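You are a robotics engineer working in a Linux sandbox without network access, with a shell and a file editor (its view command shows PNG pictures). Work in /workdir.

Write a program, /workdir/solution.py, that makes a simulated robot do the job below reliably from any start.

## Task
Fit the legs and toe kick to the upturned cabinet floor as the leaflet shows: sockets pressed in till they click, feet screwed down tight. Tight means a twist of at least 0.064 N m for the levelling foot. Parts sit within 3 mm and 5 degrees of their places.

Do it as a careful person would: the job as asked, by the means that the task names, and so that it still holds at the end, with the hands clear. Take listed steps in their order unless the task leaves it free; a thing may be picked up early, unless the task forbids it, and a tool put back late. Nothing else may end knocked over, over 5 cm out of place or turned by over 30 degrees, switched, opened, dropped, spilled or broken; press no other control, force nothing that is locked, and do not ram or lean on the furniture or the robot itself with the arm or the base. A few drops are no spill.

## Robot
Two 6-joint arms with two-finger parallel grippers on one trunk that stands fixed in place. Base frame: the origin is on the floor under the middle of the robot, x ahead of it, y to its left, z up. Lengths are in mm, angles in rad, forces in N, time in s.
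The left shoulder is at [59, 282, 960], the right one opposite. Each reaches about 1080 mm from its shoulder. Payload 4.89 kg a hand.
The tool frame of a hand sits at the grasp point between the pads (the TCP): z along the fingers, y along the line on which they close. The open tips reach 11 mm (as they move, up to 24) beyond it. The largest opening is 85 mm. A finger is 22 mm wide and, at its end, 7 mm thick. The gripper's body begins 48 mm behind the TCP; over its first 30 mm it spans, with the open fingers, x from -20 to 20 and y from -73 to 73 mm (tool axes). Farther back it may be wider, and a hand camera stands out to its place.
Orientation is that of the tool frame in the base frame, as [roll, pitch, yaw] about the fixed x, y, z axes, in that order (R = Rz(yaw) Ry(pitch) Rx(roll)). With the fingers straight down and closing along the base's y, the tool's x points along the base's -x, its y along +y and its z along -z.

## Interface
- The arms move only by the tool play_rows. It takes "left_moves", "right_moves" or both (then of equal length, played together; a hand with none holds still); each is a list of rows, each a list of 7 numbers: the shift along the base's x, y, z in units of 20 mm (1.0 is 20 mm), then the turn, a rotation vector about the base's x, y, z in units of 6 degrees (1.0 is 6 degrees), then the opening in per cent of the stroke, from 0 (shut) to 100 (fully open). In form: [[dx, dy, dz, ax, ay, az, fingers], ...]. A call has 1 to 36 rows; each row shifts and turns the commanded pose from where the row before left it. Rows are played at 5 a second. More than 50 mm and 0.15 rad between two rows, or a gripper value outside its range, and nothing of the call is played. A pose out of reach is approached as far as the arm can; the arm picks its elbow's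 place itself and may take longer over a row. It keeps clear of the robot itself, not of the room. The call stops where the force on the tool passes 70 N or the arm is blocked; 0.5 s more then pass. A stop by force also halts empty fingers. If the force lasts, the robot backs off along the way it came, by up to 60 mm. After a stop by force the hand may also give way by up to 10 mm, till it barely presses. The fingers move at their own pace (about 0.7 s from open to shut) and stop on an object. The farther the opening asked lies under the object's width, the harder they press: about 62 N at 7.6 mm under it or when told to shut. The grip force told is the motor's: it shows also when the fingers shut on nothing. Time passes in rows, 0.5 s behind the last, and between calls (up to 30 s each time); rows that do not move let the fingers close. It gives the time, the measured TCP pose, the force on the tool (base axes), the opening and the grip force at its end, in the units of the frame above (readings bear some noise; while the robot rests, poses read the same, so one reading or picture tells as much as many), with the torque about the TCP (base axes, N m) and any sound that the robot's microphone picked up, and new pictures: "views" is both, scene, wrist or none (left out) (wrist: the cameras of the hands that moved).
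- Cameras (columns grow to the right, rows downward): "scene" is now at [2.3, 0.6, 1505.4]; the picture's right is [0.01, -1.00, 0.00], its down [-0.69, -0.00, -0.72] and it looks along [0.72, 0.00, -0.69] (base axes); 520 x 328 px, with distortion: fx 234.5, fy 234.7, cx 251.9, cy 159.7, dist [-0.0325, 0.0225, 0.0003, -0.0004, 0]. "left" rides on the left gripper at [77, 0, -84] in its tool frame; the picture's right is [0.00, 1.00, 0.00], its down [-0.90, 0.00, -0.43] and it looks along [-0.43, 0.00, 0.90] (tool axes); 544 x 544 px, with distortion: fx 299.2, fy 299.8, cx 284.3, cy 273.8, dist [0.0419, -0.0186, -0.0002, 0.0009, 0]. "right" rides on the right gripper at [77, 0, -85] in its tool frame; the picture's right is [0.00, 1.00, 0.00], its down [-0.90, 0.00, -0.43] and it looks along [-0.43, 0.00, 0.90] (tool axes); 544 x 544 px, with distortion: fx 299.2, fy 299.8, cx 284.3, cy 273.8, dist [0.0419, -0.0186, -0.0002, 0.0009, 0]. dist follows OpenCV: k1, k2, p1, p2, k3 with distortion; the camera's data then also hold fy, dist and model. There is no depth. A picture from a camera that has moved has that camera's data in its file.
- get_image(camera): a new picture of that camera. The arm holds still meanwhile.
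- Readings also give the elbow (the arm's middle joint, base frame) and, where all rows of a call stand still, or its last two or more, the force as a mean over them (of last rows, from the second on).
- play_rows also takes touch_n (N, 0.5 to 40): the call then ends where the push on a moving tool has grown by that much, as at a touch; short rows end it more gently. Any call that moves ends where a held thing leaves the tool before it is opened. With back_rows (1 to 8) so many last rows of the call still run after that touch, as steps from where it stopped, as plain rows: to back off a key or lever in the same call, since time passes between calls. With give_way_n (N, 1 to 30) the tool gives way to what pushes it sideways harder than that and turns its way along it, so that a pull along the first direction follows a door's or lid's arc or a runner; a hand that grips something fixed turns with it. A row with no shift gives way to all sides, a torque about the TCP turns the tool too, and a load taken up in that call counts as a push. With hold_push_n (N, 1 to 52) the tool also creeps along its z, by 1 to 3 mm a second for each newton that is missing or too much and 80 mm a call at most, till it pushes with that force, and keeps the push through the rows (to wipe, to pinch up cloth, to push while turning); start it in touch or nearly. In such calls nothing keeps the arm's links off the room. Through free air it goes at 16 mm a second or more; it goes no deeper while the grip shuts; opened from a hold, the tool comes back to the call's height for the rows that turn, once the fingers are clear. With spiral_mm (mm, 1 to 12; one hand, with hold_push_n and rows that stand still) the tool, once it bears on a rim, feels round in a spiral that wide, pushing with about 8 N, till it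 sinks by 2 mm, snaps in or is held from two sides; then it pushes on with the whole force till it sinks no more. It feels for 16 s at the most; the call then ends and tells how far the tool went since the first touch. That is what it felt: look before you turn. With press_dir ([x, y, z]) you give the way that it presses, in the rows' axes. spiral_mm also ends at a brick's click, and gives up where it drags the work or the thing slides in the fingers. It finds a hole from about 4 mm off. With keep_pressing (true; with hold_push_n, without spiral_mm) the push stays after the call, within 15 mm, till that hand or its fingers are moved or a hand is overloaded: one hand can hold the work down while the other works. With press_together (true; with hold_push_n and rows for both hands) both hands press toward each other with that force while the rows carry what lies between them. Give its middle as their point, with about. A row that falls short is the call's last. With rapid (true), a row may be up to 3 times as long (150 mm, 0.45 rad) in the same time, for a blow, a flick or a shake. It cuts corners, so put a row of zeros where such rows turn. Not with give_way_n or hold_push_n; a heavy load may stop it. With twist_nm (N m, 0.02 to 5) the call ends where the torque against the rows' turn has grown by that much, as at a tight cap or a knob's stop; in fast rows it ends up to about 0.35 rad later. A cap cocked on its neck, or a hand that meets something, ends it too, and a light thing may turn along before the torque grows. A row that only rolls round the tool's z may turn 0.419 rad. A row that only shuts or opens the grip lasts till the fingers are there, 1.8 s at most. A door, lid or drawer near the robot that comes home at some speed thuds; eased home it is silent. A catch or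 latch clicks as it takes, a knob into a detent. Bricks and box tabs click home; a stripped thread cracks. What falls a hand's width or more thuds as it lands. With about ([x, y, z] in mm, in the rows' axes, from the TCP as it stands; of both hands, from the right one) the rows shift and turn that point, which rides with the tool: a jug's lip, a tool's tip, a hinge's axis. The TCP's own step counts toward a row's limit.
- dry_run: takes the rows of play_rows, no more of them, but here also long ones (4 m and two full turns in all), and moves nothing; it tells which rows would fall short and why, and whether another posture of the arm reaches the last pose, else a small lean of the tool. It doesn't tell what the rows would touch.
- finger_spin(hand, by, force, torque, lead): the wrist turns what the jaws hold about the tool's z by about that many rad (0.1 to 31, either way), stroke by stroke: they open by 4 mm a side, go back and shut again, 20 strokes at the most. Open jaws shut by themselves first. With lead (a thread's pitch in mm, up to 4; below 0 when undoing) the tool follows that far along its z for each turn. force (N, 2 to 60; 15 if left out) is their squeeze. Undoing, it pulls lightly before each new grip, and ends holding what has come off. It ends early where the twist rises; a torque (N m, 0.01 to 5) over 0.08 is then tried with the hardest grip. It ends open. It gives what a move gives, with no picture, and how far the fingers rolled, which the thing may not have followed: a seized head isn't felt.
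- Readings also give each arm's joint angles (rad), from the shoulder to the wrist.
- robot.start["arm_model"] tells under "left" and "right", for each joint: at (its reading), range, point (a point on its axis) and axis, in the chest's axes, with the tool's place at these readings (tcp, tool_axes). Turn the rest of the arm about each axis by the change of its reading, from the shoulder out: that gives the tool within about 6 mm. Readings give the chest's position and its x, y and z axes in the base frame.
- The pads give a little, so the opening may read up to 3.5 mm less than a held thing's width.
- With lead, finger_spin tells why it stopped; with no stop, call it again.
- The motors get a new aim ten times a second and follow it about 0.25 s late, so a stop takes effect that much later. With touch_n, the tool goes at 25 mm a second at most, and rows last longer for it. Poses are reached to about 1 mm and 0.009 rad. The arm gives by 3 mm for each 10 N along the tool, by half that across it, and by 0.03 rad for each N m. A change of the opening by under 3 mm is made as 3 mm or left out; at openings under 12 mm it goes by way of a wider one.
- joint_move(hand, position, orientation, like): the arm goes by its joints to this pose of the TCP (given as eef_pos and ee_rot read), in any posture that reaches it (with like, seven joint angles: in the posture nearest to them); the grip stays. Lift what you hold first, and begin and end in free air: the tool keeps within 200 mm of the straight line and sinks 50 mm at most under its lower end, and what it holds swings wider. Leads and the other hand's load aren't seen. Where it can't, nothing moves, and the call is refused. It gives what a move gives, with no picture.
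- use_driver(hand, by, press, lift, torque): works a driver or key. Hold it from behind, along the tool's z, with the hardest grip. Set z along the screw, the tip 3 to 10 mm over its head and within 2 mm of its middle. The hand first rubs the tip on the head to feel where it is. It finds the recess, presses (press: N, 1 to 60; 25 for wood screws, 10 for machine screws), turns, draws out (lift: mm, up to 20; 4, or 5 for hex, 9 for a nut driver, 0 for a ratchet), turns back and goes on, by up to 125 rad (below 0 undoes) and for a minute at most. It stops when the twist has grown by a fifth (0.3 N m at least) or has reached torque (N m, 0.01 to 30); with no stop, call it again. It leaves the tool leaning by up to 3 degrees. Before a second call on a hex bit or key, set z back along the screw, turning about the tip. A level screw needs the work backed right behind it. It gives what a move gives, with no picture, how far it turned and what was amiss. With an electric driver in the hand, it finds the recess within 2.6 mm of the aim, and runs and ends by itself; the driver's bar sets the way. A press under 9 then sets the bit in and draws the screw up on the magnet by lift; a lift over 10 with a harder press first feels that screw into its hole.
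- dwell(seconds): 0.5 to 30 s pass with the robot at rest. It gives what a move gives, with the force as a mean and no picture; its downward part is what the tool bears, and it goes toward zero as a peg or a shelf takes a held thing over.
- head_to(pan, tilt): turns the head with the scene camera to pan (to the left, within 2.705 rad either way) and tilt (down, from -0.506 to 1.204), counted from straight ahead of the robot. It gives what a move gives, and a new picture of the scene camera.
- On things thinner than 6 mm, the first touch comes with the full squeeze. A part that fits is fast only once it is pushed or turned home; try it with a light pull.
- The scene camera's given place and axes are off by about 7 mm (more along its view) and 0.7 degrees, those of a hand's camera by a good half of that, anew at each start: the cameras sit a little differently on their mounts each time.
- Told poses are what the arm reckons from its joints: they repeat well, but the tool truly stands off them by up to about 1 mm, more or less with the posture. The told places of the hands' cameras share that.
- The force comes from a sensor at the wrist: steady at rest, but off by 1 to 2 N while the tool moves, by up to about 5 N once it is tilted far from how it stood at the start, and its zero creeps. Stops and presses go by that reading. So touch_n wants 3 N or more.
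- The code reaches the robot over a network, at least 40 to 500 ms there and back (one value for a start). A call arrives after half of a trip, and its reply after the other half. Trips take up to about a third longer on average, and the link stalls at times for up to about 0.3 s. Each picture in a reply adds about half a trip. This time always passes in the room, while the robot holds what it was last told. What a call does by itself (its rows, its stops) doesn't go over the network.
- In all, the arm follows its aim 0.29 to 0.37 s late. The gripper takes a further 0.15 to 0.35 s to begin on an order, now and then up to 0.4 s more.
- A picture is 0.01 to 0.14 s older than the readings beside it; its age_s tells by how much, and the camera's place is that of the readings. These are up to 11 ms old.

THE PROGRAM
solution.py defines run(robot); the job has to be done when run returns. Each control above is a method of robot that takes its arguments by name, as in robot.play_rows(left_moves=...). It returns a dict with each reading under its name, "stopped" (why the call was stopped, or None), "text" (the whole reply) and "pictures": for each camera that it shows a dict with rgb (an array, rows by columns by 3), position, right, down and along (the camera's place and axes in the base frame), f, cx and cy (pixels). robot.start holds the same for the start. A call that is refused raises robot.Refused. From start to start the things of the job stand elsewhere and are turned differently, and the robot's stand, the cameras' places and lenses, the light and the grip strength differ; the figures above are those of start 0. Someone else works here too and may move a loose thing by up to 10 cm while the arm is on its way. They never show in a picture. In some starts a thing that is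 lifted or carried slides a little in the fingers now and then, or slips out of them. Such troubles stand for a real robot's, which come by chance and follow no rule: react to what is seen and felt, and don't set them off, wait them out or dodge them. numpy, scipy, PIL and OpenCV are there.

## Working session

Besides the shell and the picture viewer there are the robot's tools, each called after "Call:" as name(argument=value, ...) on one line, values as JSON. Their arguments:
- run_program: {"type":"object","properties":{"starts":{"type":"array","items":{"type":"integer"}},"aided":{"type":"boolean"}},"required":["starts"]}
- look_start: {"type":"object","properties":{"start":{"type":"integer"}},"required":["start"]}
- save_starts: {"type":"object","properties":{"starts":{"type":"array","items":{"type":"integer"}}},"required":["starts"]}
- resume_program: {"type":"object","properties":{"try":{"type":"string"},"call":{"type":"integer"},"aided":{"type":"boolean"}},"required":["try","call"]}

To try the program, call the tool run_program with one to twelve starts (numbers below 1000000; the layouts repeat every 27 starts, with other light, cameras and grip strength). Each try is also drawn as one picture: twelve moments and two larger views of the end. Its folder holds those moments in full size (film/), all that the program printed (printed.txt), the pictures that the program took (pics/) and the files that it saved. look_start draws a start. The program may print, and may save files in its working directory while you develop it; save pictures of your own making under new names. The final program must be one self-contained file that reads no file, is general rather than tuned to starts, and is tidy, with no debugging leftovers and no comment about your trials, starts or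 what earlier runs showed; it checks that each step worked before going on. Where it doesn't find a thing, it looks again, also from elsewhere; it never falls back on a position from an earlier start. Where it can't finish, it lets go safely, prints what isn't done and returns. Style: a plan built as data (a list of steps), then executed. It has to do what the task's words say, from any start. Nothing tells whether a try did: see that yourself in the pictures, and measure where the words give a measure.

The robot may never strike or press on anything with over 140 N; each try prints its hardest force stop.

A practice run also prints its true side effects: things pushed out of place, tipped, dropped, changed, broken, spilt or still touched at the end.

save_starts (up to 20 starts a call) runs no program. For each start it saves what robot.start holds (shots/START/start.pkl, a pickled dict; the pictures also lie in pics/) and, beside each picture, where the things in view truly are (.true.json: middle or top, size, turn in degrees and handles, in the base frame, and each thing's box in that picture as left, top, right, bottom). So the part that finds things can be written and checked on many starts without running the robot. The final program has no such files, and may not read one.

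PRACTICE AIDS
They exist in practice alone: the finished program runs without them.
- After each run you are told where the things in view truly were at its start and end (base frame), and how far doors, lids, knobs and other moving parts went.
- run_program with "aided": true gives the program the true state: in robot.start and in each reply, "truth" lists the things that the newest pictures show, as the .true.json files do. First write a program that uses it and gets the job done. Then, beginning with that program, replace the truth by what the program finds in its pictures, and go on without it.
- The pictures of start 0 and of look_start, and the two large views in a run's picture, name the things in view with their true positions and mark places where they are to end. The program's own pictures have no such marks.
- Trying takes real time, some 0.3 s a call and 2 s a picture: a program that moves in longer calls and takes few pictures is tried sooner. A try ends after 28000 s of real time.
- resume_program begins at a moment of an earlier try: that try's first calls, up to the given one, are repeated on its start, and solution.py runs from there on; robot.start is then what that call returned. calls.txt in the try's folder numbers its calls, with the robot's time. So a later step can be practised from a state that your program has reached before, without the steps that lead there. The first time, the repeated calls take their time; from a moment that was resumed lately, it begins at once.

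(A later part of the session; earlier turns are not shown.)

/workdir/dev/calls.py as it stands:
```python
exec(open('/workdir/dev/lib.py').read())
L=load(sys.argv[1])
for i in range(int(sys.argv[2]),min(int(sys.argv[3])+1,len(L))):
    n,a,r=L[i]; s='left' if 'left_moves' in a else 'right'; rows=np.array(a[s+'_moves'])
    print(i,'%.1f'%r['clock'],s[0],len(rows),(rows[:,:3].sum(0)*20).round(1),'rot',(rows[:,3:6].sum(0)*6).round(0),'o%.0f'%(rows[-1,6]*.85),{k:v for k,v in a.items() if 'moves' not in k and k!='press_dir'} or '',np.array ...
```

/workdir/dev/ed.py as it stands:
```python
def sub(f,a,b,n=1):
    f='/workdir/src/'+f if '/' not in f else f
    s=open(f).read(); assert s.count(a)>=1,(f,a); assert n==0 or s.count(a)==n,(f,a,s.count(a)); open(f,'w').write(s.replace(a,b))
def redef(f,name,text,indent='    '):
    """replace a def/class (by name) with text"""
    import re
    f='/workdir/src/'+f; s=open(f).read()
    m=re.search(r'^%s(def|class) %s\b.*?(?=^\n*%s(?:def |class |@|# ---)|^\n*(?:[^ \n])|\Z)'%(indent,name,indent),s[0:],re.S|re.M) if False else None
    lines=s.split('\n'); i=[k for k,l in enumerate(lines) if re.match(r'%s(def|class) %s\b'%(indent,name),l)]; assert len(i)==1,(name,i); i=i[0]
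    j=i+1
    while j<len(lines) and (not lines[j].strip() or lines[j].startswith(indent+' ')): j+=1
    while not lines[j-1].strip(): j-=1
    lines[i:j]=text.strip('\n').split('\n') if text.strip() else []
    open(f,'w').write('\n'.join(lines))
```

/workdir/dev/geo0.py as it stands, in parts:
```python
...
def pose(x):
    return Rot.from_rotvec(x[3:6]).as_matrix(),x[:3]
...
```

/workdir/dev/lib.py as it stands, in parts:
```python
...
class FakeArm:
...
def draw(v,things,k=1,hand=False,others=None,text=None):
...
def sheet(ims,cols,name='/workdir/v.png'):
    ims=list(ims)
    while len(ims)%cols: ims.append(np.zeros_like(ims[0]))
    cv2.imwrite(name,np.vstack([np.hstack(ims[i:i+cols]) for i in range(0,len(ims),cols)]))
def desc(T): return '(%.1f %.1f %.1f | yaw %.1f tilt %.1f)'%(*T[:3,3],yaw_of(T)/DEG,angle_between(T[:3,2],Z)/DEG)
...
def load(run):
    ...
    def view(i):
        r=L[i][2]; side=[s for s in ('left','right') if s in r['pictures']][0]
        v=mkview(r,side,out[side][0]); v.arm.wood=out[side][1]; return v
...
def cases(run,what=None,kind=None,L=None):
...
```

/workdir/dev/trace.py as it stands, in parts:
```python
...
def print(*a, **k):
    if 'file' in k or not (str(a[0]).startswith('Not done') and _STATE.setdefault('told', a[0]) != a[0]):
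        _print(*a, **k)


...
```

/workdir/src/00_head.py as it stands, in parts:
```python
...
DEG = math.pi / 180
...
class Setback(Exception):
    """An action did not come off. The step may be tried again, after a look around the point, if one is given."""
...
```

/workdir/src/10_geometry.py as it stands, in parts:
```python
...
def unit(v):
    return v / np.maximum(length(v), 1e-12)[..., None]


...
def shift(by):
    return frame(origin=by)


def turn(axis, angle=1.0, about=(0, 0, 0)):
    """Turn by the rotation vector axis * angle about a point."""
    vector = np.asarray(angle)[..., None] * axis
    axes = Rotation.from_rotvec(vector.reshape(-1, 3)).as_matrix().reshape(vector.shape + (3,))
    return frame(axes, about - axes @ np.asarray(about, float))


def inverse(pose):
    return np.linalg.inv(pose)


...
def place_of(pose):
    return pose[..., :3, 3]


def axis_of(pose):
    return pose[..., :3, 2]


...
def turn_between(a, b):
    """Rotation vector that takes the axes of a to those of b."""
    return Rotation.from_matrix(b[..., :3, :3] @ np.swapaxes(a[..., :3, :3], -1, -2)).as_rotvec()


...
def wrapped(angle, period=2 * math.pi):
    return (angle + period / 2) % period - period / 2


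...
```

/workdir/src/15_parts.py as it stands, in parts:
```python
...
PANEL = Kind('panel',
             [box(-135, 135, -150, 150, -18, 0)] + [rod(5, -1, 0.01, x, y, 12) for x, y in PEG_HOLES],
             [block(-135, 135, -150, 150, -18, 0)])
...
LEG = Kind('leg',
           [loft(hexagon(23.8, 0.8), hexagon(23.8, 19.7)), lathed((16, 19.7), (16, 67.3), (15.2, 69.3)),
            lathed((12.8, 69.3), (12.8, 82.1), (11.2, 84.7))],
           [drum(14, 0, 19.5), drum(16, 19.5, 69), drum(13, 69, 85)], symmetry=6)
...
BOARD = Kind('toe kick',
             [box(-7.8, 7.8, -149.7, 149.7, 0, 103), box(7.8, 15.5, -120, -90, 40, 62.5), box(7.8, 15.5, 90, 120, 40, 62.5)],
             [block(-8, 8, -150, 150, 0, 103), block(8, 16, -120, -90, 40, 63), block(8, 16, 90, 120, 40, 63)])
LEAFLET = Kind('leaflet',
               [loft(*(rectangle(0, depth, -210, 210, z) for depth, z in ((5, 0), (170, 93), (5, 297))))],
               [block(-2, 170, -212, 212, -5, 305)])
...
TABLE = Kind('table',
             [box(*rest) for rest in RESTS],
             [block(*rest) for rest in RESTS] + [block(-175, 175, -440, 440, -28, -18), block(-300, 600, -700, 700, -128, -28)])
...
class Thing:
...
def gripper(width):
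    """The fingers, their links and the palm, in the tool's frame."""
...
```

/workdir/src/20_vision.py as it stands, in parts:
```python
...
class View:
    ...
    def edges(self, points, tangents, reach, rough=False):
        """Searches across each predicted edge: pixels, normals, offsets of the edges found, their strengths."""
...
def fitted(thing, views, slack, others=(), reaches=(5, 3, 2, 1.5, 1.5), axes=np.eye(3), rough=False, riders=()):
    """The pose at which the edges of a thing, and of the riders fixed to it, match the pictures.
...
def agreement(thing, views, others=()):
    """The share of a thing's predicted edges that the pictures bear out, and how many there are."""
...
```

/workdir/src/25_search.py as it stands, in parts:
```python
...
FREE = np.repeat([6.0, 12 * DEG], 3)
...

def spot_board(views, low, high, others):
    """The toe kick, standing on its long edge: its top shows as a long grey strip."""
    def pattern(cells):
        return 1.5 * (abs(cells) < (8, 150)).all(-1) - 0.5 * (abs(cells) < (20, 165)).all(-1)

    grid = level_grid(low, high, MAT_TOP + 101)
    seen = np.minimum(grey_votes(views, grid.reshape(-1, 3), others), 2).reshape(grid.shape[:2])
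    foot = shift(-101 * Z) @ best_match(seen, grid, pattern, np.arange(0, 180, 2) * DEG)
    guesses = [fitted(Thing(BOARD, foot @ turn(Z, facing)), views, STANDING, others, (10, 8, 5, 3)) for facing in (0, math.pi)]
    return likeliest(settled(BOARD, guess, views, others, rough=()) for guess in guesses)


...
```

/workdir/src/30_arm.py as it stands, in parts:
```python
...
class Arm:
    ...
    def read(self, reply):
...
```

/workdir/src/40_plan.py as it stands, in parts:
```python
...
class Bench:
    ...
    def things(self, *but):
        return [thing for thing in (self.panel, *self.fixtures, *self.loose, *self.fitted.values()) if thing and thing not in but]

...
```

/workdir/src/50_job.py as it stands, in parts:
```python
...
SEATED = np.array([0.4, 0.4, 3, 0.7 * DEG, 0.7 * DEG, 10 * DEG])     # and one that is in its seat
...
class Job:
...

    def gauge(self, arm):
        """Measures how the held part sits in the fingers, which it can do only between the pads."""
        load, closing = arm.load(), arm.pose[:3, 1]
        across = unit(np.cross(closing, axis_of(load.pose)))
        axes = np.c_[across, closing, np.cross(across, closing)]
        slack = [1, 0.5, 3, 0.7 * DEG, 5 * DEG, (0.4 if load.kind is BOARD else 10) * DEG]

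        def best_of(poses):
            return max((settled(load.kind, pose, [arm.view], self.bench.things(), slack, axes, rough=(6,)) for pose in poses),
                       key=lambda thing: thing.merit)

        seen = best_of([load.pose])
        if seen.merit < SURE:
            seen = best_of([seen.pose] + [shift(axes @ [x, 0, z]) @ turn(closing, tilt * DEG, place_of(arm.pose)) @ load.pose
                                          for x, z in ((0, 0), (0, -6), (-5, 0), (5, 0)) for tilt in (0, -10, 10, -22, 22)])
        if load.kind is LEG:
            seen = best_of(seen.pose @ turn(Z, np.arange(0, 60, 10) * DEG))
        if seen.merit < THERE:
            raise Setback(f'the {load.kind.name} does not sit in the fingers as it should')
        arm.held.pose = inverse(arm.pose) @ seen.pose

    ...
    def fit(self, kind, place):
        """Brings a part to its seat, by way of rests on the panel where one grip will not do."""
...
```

View /workdir/v.png

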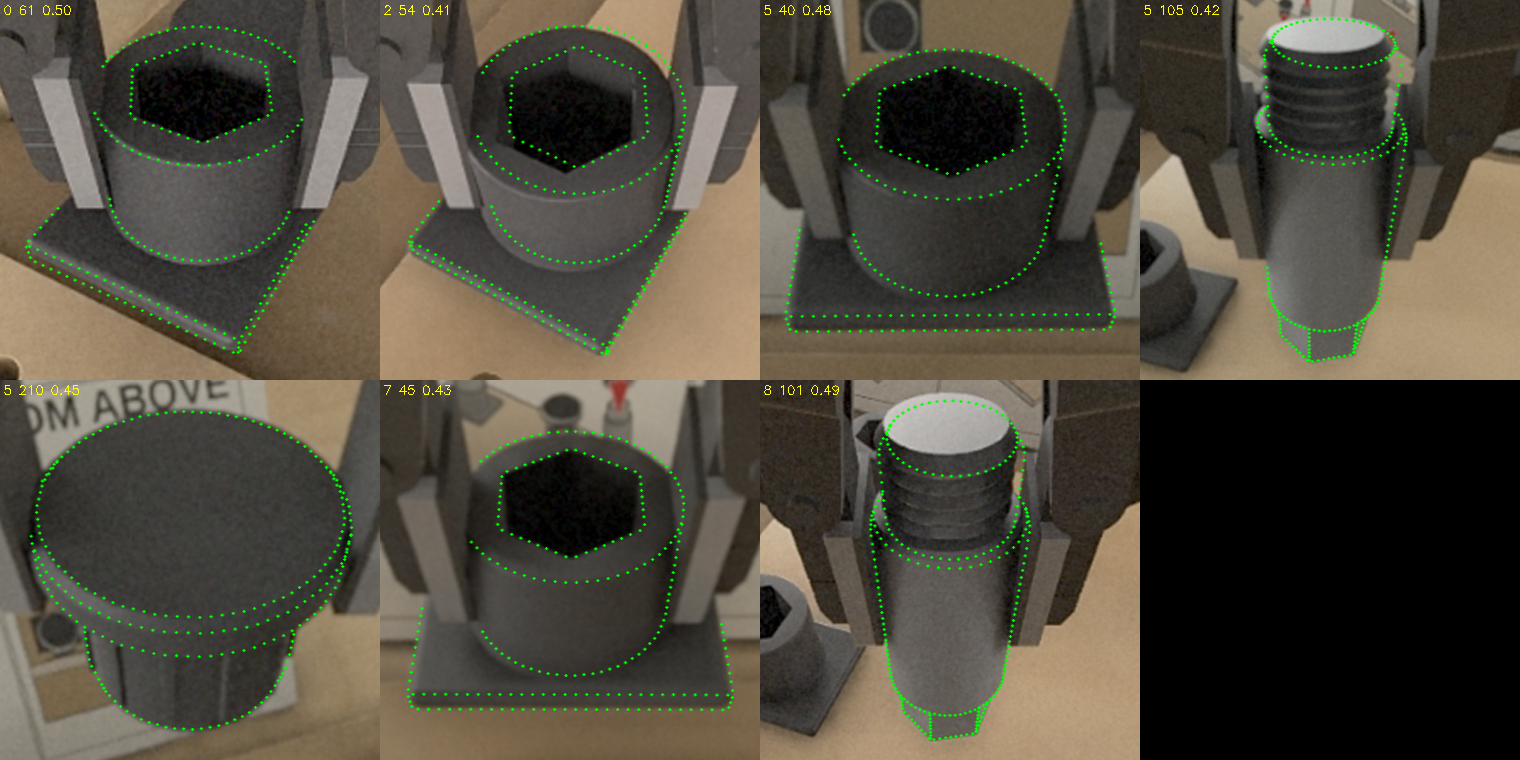

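```bash
cd /workdir; python - <<'EOF'
exec(open('/workdir/dev/ed.py').read())
sub('25_search.py','''def spot_board(''','''def gauged(load, view, others):
    """A held part fitted to a picture. It can slide and turn between the pads, but is believed to only on good evidence."""
    closing, grasp = view.gripper.pose[:3, 1], place_of(view.gripper.pose)
    across = unit(np.cross(closing, axis_of(load.pose)))
    axes = np.c_[across, closing, np.cross(across, closing)]
    spin = 0.4 if load.kind is BOARD else 8

    def best_of(poses, slide, tilt):
        slack = [slide / 2, 1, slide, 0.5 * DEG, tilt * DEG, spin * DEG]
        return max((settled(load.kind, pose, [view], others, slack, axes, (), (6, 4, 3, 2, 1.5)) for pose in poses),
                   key=lambda thing: thing.merit)

    def moved(slides, tilts):
        return [shift(axes @ [x, 0, z]) @ turn(closing, tilt * DEG, grasp) @ load.pose for x, z in slides for tilt in tilts]

    def spins(pose):
        return pose @ turn(Z, np.arange(-30, 30, 10) * DEG) if load.kind is LEG else [pose]

    slides = [(0, 0), (0, -3), (0, -6), (0, -10), (0, 3), (-3, 0), (3, 0), (-7, 0), (7, 0)]
    fits = [best_of(moved([(0, 0), (-1, 0), (1, 0)], [0]), 1, 0.4), best_of(moved(slides, [0]), 3, 0.4)]
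    if fits[-1].merit < 0.7:
        fits.append(best_of(moved(slides[:3], (-25, -16, -8, -3, 3, 8, 16, 25)), 3, 4))
    fits = [best_of(spins(fit.pose), 0.5, 0.3) for fit in fits]
    return fits[np.argmax([fit.merit - 0.04 * rank for rank, fit in enumerate(fits)])]


def spot_board(''')
redef('25_search.py','settled','''
def settled(kind, pose, views, others, slack=FREE, axes=np.eye(3), rough=(9, 6, 4), fine=(4, 3, 2, 1.5)):
    """A roughly placed thing fitted to the pictures: first by its outline against the wood, then by all its edges."""
    thing = Thing(kind, pose)
    thing.pose = fitted(thing, views, slack, others, rough, axes, rough=True)
    thing.pose = fitted(thing, views, slack, others, fine, axes)
    thing.merit = agreement(thing, views, others)[0]
    return thing
''',indent='')
redef('50_job.py','gauge','''
    def gauge(self, arm):
        """Measures in the arm's newest picture how the held part sits in the fingers."""
        seen = gauged(arm.load(), arm.view, self.bench.things())
        if seen.merit < 0.3:
            raise Setback(f'the {seen.kind.name} does not sit in the fingers as it should')
        arm.held.pose = inverse(arm.pose) @ seen.pose
''')
EOF
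cat > dev/u7.py <<'EOF'
exec(open('/workdir/dev/lib.py').read())
rng=np.random.default_rng(0); mode=sys.argv[1]
for run in sys.argv[2:]:
    out=[]; t0=time.time(); cs=cases(run,'gauge')
    for c in cs:
        v=c['view']; t=c['thing']; T=v.gripper.pose; cl=T[:3,1]; ac=unit(np.cross(cl,axis_of(t.pose))); axes=np.c_[ac,cl,np.cross(ac,cl)]
        g=gauged(t,v,c['others']); s=''
        if mode!='n':
            t=g; d=[0,0,rng.uniform(2,10)] if mode=='z' else [rng.uniform(-4,4),0,rng.uniform(0,6)]; a=0 if mode=='z' else rng.uniform(-15,15)
            g=gauged(Thing(t.kind,shift(axes@d)@turn(cl,a*DEG,place_of(T))@t.pose),v,c['others'])
        e=axes.T@place_of(g.pose-t.pose); r=axes.T@turn_between(t.pose,g.pose)/DEG
        out.append('%s%d(%.1f %.1f %.1f|%.1f %.0f)%.2f'%(c['kind'][0],c['n'],*e,r[1],wrapped(r[2],60),g.merit) if mode=='n' or abs(e).max()>1.2 or abs(r[1])>1.5 else '.')
    print(run,'%.1fs'%((time.time()-t0)/len(cs)),' '.join(out),flush=True)
EOF
export OMP_NUM_THREADS=1; (python dev/u7.py n 012_start{0,2,5} & python dev/u7.py n 012_start{7,8,14}; wait)
```

```text
012_start7 0.8s s30(-0.1 1.0 -0.2|0.1 -1)0.55 s45(2.7 1.3 -1.1|0.0 0)0.54 s74(0.0 0.9 0.1|0.0 0)0.60 s89(0.1 0.2 0.2|0.1 0)0.60 l104(0.1 0.1 -0.1|-0.1 1)0.76 l120(0.8 -0.6 -0.4|0.1 -2)0.77 l131(0.6 -0.6 -1.0|0.0 1)0.73 l142(0.9 -0.6 -0.7|-0.0 -1)0.76 c154(-1.1 1.1 -0.3|0.3 1)0.77 c165(0.9 0.9 -0.5|0.0 2)0.71 f177(-0.0 -0.3 -0.2|-0.1 0)0.74 f188(0.1 -0.7 0.1|-0.1 1)0.73 f199(-0.1 0.8 -0.3|0.0 2)0.74 f210(-0.6 -0.7 0.7|-0.1 2)0.72
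012_start0 1.0s s30(0.8 0.4 -0.9|0.0 -0)0.64 s46(-0.0 -1.1 -0.3|0.0 -0)0.63 s61(1.2 -0.8 0.6|0.0 -0)0.60 s75(-0.0 -0.9 -0.2|0.0 0)0.66 l90(1.0 0.2 -0.5|-0.1 -0)0.65 l105(-0.1 1.1 -0.3|0.1 -1)0.73 l116(0.1 0.2 0.0|-0.0 -1)0.75 l127(-0.0 0.5 -0.1|0.1 -1)0.73 c143(0.9 -1.0 -0.4|-0.0 -1)0.81 c154(0.1 -0.9 0.3|-0.2 0)0.87 f165(0.1 -1.1 0.2|0.1 -2)0.76 f177(1.0 -0.1 0.0|-0.1 1)0.73 f188(0.1 0.3 0.3|0.0 1)0.74 f199(0.9 0.6 -0.3|-0.1 2)0.66 t331(-0.1 -0.4 0.3|0.2 -0)0.85
012_start8 1.0s s30(-0.1 0.8 -0.3|-0.1 0)0.57 s46(0.8 -0.6 -0.8|0.0 -0)0.59 s62(-0.0 0.9 -0.3|-0.0 0)0.65 s77(0.1 0.3 0.2|0.0 -0)0.64 s85(-0.8 0.0 0.7|0.1 -6)0.62 l100(0.0 0.5 -0.0|-0.0 2)0.76 l101(-0.1 -0.3 0.1|0.2 -2)0.51 l113(-0.7 -0.3 1.1|0.0 -1)0.68 l129(-0.1 0.3 -0.2|0.1 -9)0.72 l143(-0.2 -0.0 -0.8|-0.1 2)0.77 l158(-0.0 -0.0 -0.2|0.1 -1)0.76 c174(0.8 -0.3 -1.0|-0.1 -0)0.84 c185(-1.1 0.4 -0.3|-0.1 0)0.83 f197(0.1 0.6 0.4|-0.0 2)0.79 f208(-0.0 0.0 -0.1|-0.1 1)0.71 f219(0.1 0.4 0.3|0.0 1)0.76 f230(0.0 0.2 -0.4|-0.1 1)0.74
012_start2 1.1s s30(-0.2 0.2 -0.7|-0.1 0)0.52 s38(-0.7 0.1 0.7|-0.1 6)0.54 s54(-1.5 1.9 -1.0|-0.0 2)0.50 s70(-0.2 1.5 -0.6|-0.1 1)0.65 s84(1.0 1.5 -0.6|-0.1 -2)0.61 l99(1.2 0.9 0.2|-0.2 3)0.68 l110(0.8 0.5 -0.7|0.1 8)0.66 l121(-0.1 0.7 -0.3|0.0 -7)0.73 l132(0.6 0.2 0.8|0.1 -2)0.74 l143(-1.1 0.2 -0.6|-0.0 1)0.65 c156(-0.0 2.0 -0.0|-0.0 2)0.85 c167(-1.2 -0.1 -0.7|-0.1 -0)0.78 f178(0.9 1.6 -0.4|0.1 1)0.76 f190(1.0 -0.3 0.0|-0.1 2)0.63 f201(0.2 0.2 0.2|-0.1 -0)0.62 f217(0.6 0.7 -1.0|-0.0 1)0.61 t320(0.9 -0.4 0.7|0.1 -0)0.79
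012_start14 1.0s s30(-0.2 -0.1 -0.7|-0.2 -0)0.59 s47(0.0 -1.0 0.2|-0.0 -0)0.63 s61(0.9 -1.0 0.0|0.1 2)0.62 s79(-0.2 -1.4 1.5|-0.1 -0)0.59 l119(0.1 -1.3 0.3|-0.0 -2)0.69 l131(0.7 -0.8 -0.8|-0.1 -1)0.74 l144(-0.2 -0.4 -0.6|0.1 19)0.75 l159(0.7 -0.6 -1.1|-0.0 -3)0.78 c171(1.1 -1.1 0.4|0.1 -0)0.79 c182(2.0 -1.5 -1.2|0.0 1)0.81 f193(0.9 -1.5 -0.4|-0.1 0)0.72 f205(0.2 0.1 0.7|-0.0 2)0.77 f226(0.8 0.0 -0.6|-0.1 -0)0.69 f237(0.9 0.2 -0.9|-0.2 3)0.71
012_start5 1.1s s40(-0.1 1.1 -0.7|-0.2 1)0.53 s55(0.0 -0.4 0.0|0.0 -0)0.63 s71(-0.1 0.4 -0.5|0.1 0)0.56 s86(0.1 -0.1 0.3|-0.0 0)0.61 l104(0.0 0.8 -0.4|-0.1 -1)0.67 l105(-0.1 -0.3 0.6|0.2 -3)0.45 l117(-0.9 0.0 1.0|0.1 0)0.76 l129(0.1 0.7 0.5|0.0 1)0.71 l140(-0.7 0.6 0.6|-0.1 -1)0.70 l153(-0.3 0.4 0.1|0.1 -2)0.64 l164(1.0 1.4 -0.8|-0.0 -1)0.67 c176(0.9 0.0 -0.4|-0.2 1)0.83 c187(0.0 1.0 0.1|-0.0 -0)0.88 f198(0.1 0.1 0.8|0.1 -0)0.73 f210(-0.5 0.9 1.7|-0.1 0)0.68 f221(0.1 1.1 0.4|-0.0 -1)0.63 f232(-0.0 0.9 0.0|0.0 0)0.62
```

```bash
cd /workdir; sed -i 's/best_of(moved(\[(0, 0), (-1, 0), (1, 0)\], \[0\]), 1, 0.4)/best_of([load.pose], 1, 0.4)/' src/25_search.py; export OMP_NUM_THREADS=1; (python dev/u7.py z 012_start{0,2,5,7,8,14} > /tmp/a & python dev/u7.py t 012_start{0,2,5,7,8,14} > /tmp/b; wait); cat /tmp/a; echo; cat /tmp/b
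```

```text
012_start0 1.6s . . . . . . . . . . . . . . .
012_start2 1.9s . . s54(2.0 -0.2 -1.5|-4.7 0)0.51 . . . . . . . . . . . . . t320(1.3 0.0 0.3|-0.0 0)0.80
012_start5 2.1s . . . . . . . . . . . . . . . . .
012_start7 1.4s . . . . . . . . . . . . . .
012_start8 1.7s . . . . . . l101(-0.4 -0.1 1.8|0.2 -1)0.54 . . . . . . . . . .
012_start14 1.7s . . . . . . . . . . . . . .

012_start0 2.1s . s46(-8.5 -0.4 5.0|4.2 -0)0.47 . s75(2.8 -0.6 2.7|-14.9 1)0.37 l90(-2.1 -0.1 -0.9|5.0 1)0.63 l105(0.5 0.0 1.0|-2.9 0)0.60 . l127(0.0 -0.2 1.5|-3.2 -1)0.61 . c154(1.5 0.1 -1.3|-0.2 -0)0.71 . f177(1.5 -0.1 -1.3|-0.1 2)0.68 . . t331(-1.7 -0.4 -0.2|0.5 0)0.86
012_start2 2.1s . s38(-1.2 0.1 1.7|-0.4 -0)0.46 . . s84(1.6 -0.1 -0.1|-1.0 0)0.68 . . . l132(-4.0 0.0 -1.1|12.9 1)0.54 . . c167(1.5 -0.0 -1.2|-0.1 -0)0.77 . . . f217(-0.6 0.1 -1.1|9.6 0)0.51 .
012_start5 2.4s s40(-5.8 -0.9 3.6|1.2 0)0.39 . s71(3.0 -0.1 -2.1|-1.1 2)0.42 . l104(-1.7 0.0 2.1|3.4 -0)0.46 . . . . . l164(2.1 -0.3 -1.5|1.0 -1)0.65 . . . . f221(-1.1 0.5 0.6|4.2 -6)0.52 f232(-0.4 0.0 -0.2|4.3 2)0.56
012_start7 2.0s . . . . l104(-0.6 0.1 1.4|-0.9 0)0.66 . l131(-0.7 -0.0 1.6|-0.4 0)0.59 l142(0.9 0.0 -1.2|0.1 0)0.71 c154(2.0 0.0 -2.0|-0.1 -0)0.48 c165(0.9 0.0 -1.3|-0.1 0)0.69 f177(-0.5 0.0 0.1|3.4 4)0.59 f188(-0.4 0.2 -0.2|3.6 -3)0.62 . .
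012_start8 2.1s . . . s77(-0.5 0.0 1.1|-5.4 -1)0.46 . . l101(-1.8 -0.1 3.4|-1.7 -0)0.53 . . . l158(15.4 -0.1 1.2|-11.2 10)0.45 . . . . . .
012_start14 2.0s . . s61(0.3 -0.0 2.6|-13.1 -0)0.49 . . . . . c171(-1.8 -0.0 1.5|1.0 -0)0.70 . f193(0.8 -0.0 -1.2|3.4 -1)0.54 . . f237(1.6 0.2 -0.7|-0.8 5)0.74
```

```bash
cd /workdir; p(){ echo "--- $1 $2"; sed -n "$2p" runs/012_start$1/trace.txt | cut -c1-190; }; p 14 78,104; p 14 196,206; p 2 202,209; python dev/calls.py 012_start14 88 96;  python dev/calls.py 012_start14 211 215
```

```text
--- 14 78,104
[87 262]   behold socket [ 0.2 -0.2 -4. ] [-0.  -0.   0.3] merit 0.65 local (-19.8 104.8 -4.0 y0.3 t0.0)
[87 262]   pick left socket (756.2 132.1 764.0 y0.4 t0.0) lean 0 w 36.0 cost 1.6 
[88 264]   behold socket [ 1.2 -0.  -0. ] [-0.   0.  -0.5] merit 0.60 local (-18.6 104.8 -4.0 y-0.1 t0.0)
[95 278]   track [ 0.3 -0.9  0. ] [-0.  -0.   0.1] merit 0.84 n 89
[95 278]   behold socket [ 0.8 -0.   0. ] [0.  0.  0.1] merit 0.52 local (-17.8 104.8 -4.0 y-0.1 t0.0)
[95 278]   !! pick_up Setback the socket is held fast 
[95 278]   RECOVER the socket is held fast
[95 278]   look_around [757. 132. 774.]
[99 288]   track [ 0.1  0.1 -0.6] [-0.1 -0.1 -0.1] merit 0.78 n 660
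[99 288]   loose clip (911.3 226.6 750.2 y147.5 t0.3) 0.78; socket (758.3 131.2 764.0 y0.0 t0.0) 1.00; unexpl [[591.0, 188.0, 779.0]]
[99 288]   pick left socket (758.3 131.2 764.0 y0.0 t0.0) lean 0 w 36.0 cost 1.5 
[100 292]   behold socket [0.1 0.5 0. ] [ 0.  -0.   0.2] merit 0.47 local (-17.9 105.1 -3.2 y0.2 t0.1)
[108 308]   track [ 0.1 -0.5  0.5] [0.1 0.1 0. ] merit 0.90 n 89
[108 308]   behold socket [ 0.4 -0.1  0.1] [-0.1 -0.1  0.1] merit 0.47 local (-17.5 105.0 -3.1 y0.3 t0.0)
[108 308]   !! pick_up Setback the socket is held fast 
[108 308]   RECOVER the socket is held fast
[108 308]   look_around [758. 132. 774.]
[112 318]   track [ 0.4 -0.2 -0.8] [-0.  -0.  -0.1] merit 0.77 n 659
[112 318]   loose clip (911.3 226.6 750.2 y147.5 t0.3) 0.78; socket (758.7 131.1 764.8 y0.4 t0.0) 1.00; unexpl [[591.0, 188.0, 779.0]]
[112 318]   accepted
[112 318] == put in the rear left leg
[112 318]   pick left leg (780.1 -233.3 750.4 y53.1 t0.9) lean 20 w 32.0 cost 2.1 
[113 324]   behold leg [-0.7 -2.   0. ] [ 0.9  0.  -0.7] merit 0.70 local (2.6 -261.1 -16.9 y52.4 t0.0)
[118 335]   lifted w 32.1
[119 340]   gauge [-0.1 -1.3  0.8] [-0.1 -1.5 -1.6] merit 0.57
[119 340]   track [ 0.4 -0.5  0.4] [-0.  0.  0.] merit 0.79 n 59
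[120 342]   lined up lean 19 part (94.7 104.7 10.5 y60.0 t0.0)
--- 14 196,206
[209 601]   accepted
[209 601] == set on the front left foot
[209 601]   pick right foot (713.1 -250.3 749.2 y-1.9 t2.1) lean 12 w 49.5 cost 1.2 
[210 606]   behold foot [-1.3 -0.2 -0. ] [-0.1  2.1  0.5] merit 0.75 local (-62.8 -280.7 -18.6 y-0.5 t0.0)
[215 617]   !! pick_up Setback the fingers did not close on the foot 
[215 617]   RECOVER the fingers did not close on the foot
[215 617]   look_around [ 712. -251.  767.]
[219 626]   track [ 0.  -0.8  0.7] [-0.  -0.1  0. ] merit 0.87 n 470
[219 626]   loose foot (752.7 -339.6 749.7 y-0.6 t1.0) 0.70; unexpl [[591.0, 188.0, 779.0]]
[219 626]   pick right foot (752.7 -339.6 749.7 y-0.6 t1.0) lean 9 w 49.5 cost 1.1 
[220 634]   behold foot [ 0.5 -0.1 -0. ] [-0.2 -1.  -0.9] merit 0.73 local (-20.0 -368.4 -18.8 y-0.5 t0.1)
--- 2 202,209
[205 578] == set on the front right foot
[205 578]   pick right foot (774.6 -221.0 750.2 y-5.6 t1.8) lean 2 w 49.5 cost 0.9 
[206 585]   !! behold Setback a foot is not where it was 
[206 585]   RECOVER a foot is not where it was
[206 585]   look_around [ 775. -221.  768.]
[210 594]   track [ 0.4 -0.1 -0.4] [-0.2 -0.1 -0.1] merit 0.86 n 467
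[210 594]   loose foot (702.5 -233.5 750.1 y0.3 t1.6) 0.66; unexpl []
[210 594]   pick right foot (702.5 -233.5 750.1 y0.3 t1.6) lean 2 w 49.5 cost 0.7 
88 264.1 l 6 [-20.2  -1.7  -0. ] rot [ -0. -14.  -0.] o48 {'views': 'wrist'} [756.3 132.  864.4] F [0.6 0.2 0.2] Tz 0.02 w 48.3  
89 265.7 l 3 [  1.1   0.1 -20. ] rot [ 0.  0. -1.] o48  [757.2 131.8 844.2] F [-0.4  0.   0.9] Tz 0.02 w 48.3  
90 269.1 l 13 [  0.2   0.3 -49.8] rot [-0.  0. -0.] o48 {'touch_n': 5} [757.5 131.9 794.7] F [-0.5  0.4  1.6] Tz 0.00 w 48.3  
91 270.9 l 3 [0. 0. 0.] rot [0. 0. 0.] o27  [757.6 133.2 796.2] F [-0.3  3.1  5.3] Tz 0.06 w 38.9  
92 272.8 l 5 [ 0.  0. 14.] rot [0. 0. 0.] o27  [757.2 132.3 808.2] F [ 0.  -0.3 -7.7] Tz -0.01 w 38.9  
93 274.4 l 4 [  0.4   0.9 -12. ] rot [-0. -0.  0.] o27  [757.6 133.6 797.9] F [-0.9  0.5 -1.9] Tz 0.00 w 38.9  
94 276.2 l 1 [0. 0. 0.] rot [0. 0. 0.] o51  [757.8 133.7 798. ] F [-0.1  0.1  0.6] Tz 0.03 w 51.3  
95 278.4 l 7 [ 0.   1.2 70. ] rot [0. 0. 0.] o51 {'views': 'wrist'} [757.6 134.4 866.3] F [ 0.   0.2 -0.6] Tz 0.01 w 51.3  
96 281.0 l 7 [-60.2 -72.3  98.7] rot [ 0. -0.  0.] o85 {'views': 'wrist'} [697.7  61.9 964.7] F [ 0.4  0.  -0.3] Tz 0.00 w 85.3  
211 607.9 r 3 [  5.5  -0.7 -19. ] rot [-0.  2.  0.] o62  [ 700.5 -250.3  841.1] F [-0.6 -0.3 -0.5] Tz 0.02 w 62.1  
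212 611.4 r 13 [  9.3  -0.2 -49.2] rot [0. 0. 0.] o62 {'touch_n': 5} [ 709.9 -250.3  792.2] F [-0.5 -0.1 -0.3] Tz 0.01 w 62.1  
213 613.2 r 3 [0. 0. 0.] rot [0. 0. 0.] o40  [ 709.9 -250.3  792.2] F [-0.4  0.  -0.2] Tz 0.01 w 41.3  
214 614.6 r 1 [0. 0. 0.] rot [0. 0. 0.] o62  [ 709.9 -250.3  792.2] F [-0.5 -0.1 -0.5] Tz 0.02 w 62.1  
215 616.8 r 7 [-12.3   0.3  68.9] rot [-0.  0. -0.] o62 {'views': 'wrist'} [ 697.3 -250.1  861.3] F [-0.7 -0.1 -1.2] Tz -0.01 w 62.1  
```

```bash
cd /workdir; cat > dev/u8.py <<'EOF'
exec(open('/workdir/dev/lib.py').read())
ims=[]
for run,n in (('012_start14',287),('012_start14',87),('012_start7',284)):
    c=[c for c in cases(run,'behold') if c['n']==n][0]; v=c['view']
    P=[t for t in c['others'] if t.kind is PANEL]
    ims.append(draw(v,[c['thing']]+[t for t in c['others'] if t.kind not in (TABLE,LEAFLET)],text=f'{run} {n}'))
    for rough in ((9,6,4),()):
        s=settled(c['thing'].kind,c['pose'],[v],c['others'],SEATED,rough=rough); print(run,n,desc(inverse(c['panel'])@s.pose),s.merit)
sheet(ims,3)
EOF
python dev/u8.py
```

```text
012_start14 287 (96.4 -103.1 74.3 | yaw -3.6 tilt 0.4) 0.4002344039307803
012_start14 287 (96.6 -103.2 75.1 | yaw 0.6 tilt 0.1) 0.4826847718756836
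012_start14 87 (-19.8 104.9 -2.1 | yaw 0.1 tilt 0.2) 0.6848718836622637
012_start14 87 (-20.2 104.9 -0.9 | yaw 0.0 tilt 0.2) 0.7333071557768094
012_start7 284 (-18.5 106.0 76.8 | yaw 2.3 tilt 0.9) 0.6292911835893658
012_start7 284 (-18.9 107.1 77.0 | yaw 3.2 tilt 0.2) 0.3197515046387665
```

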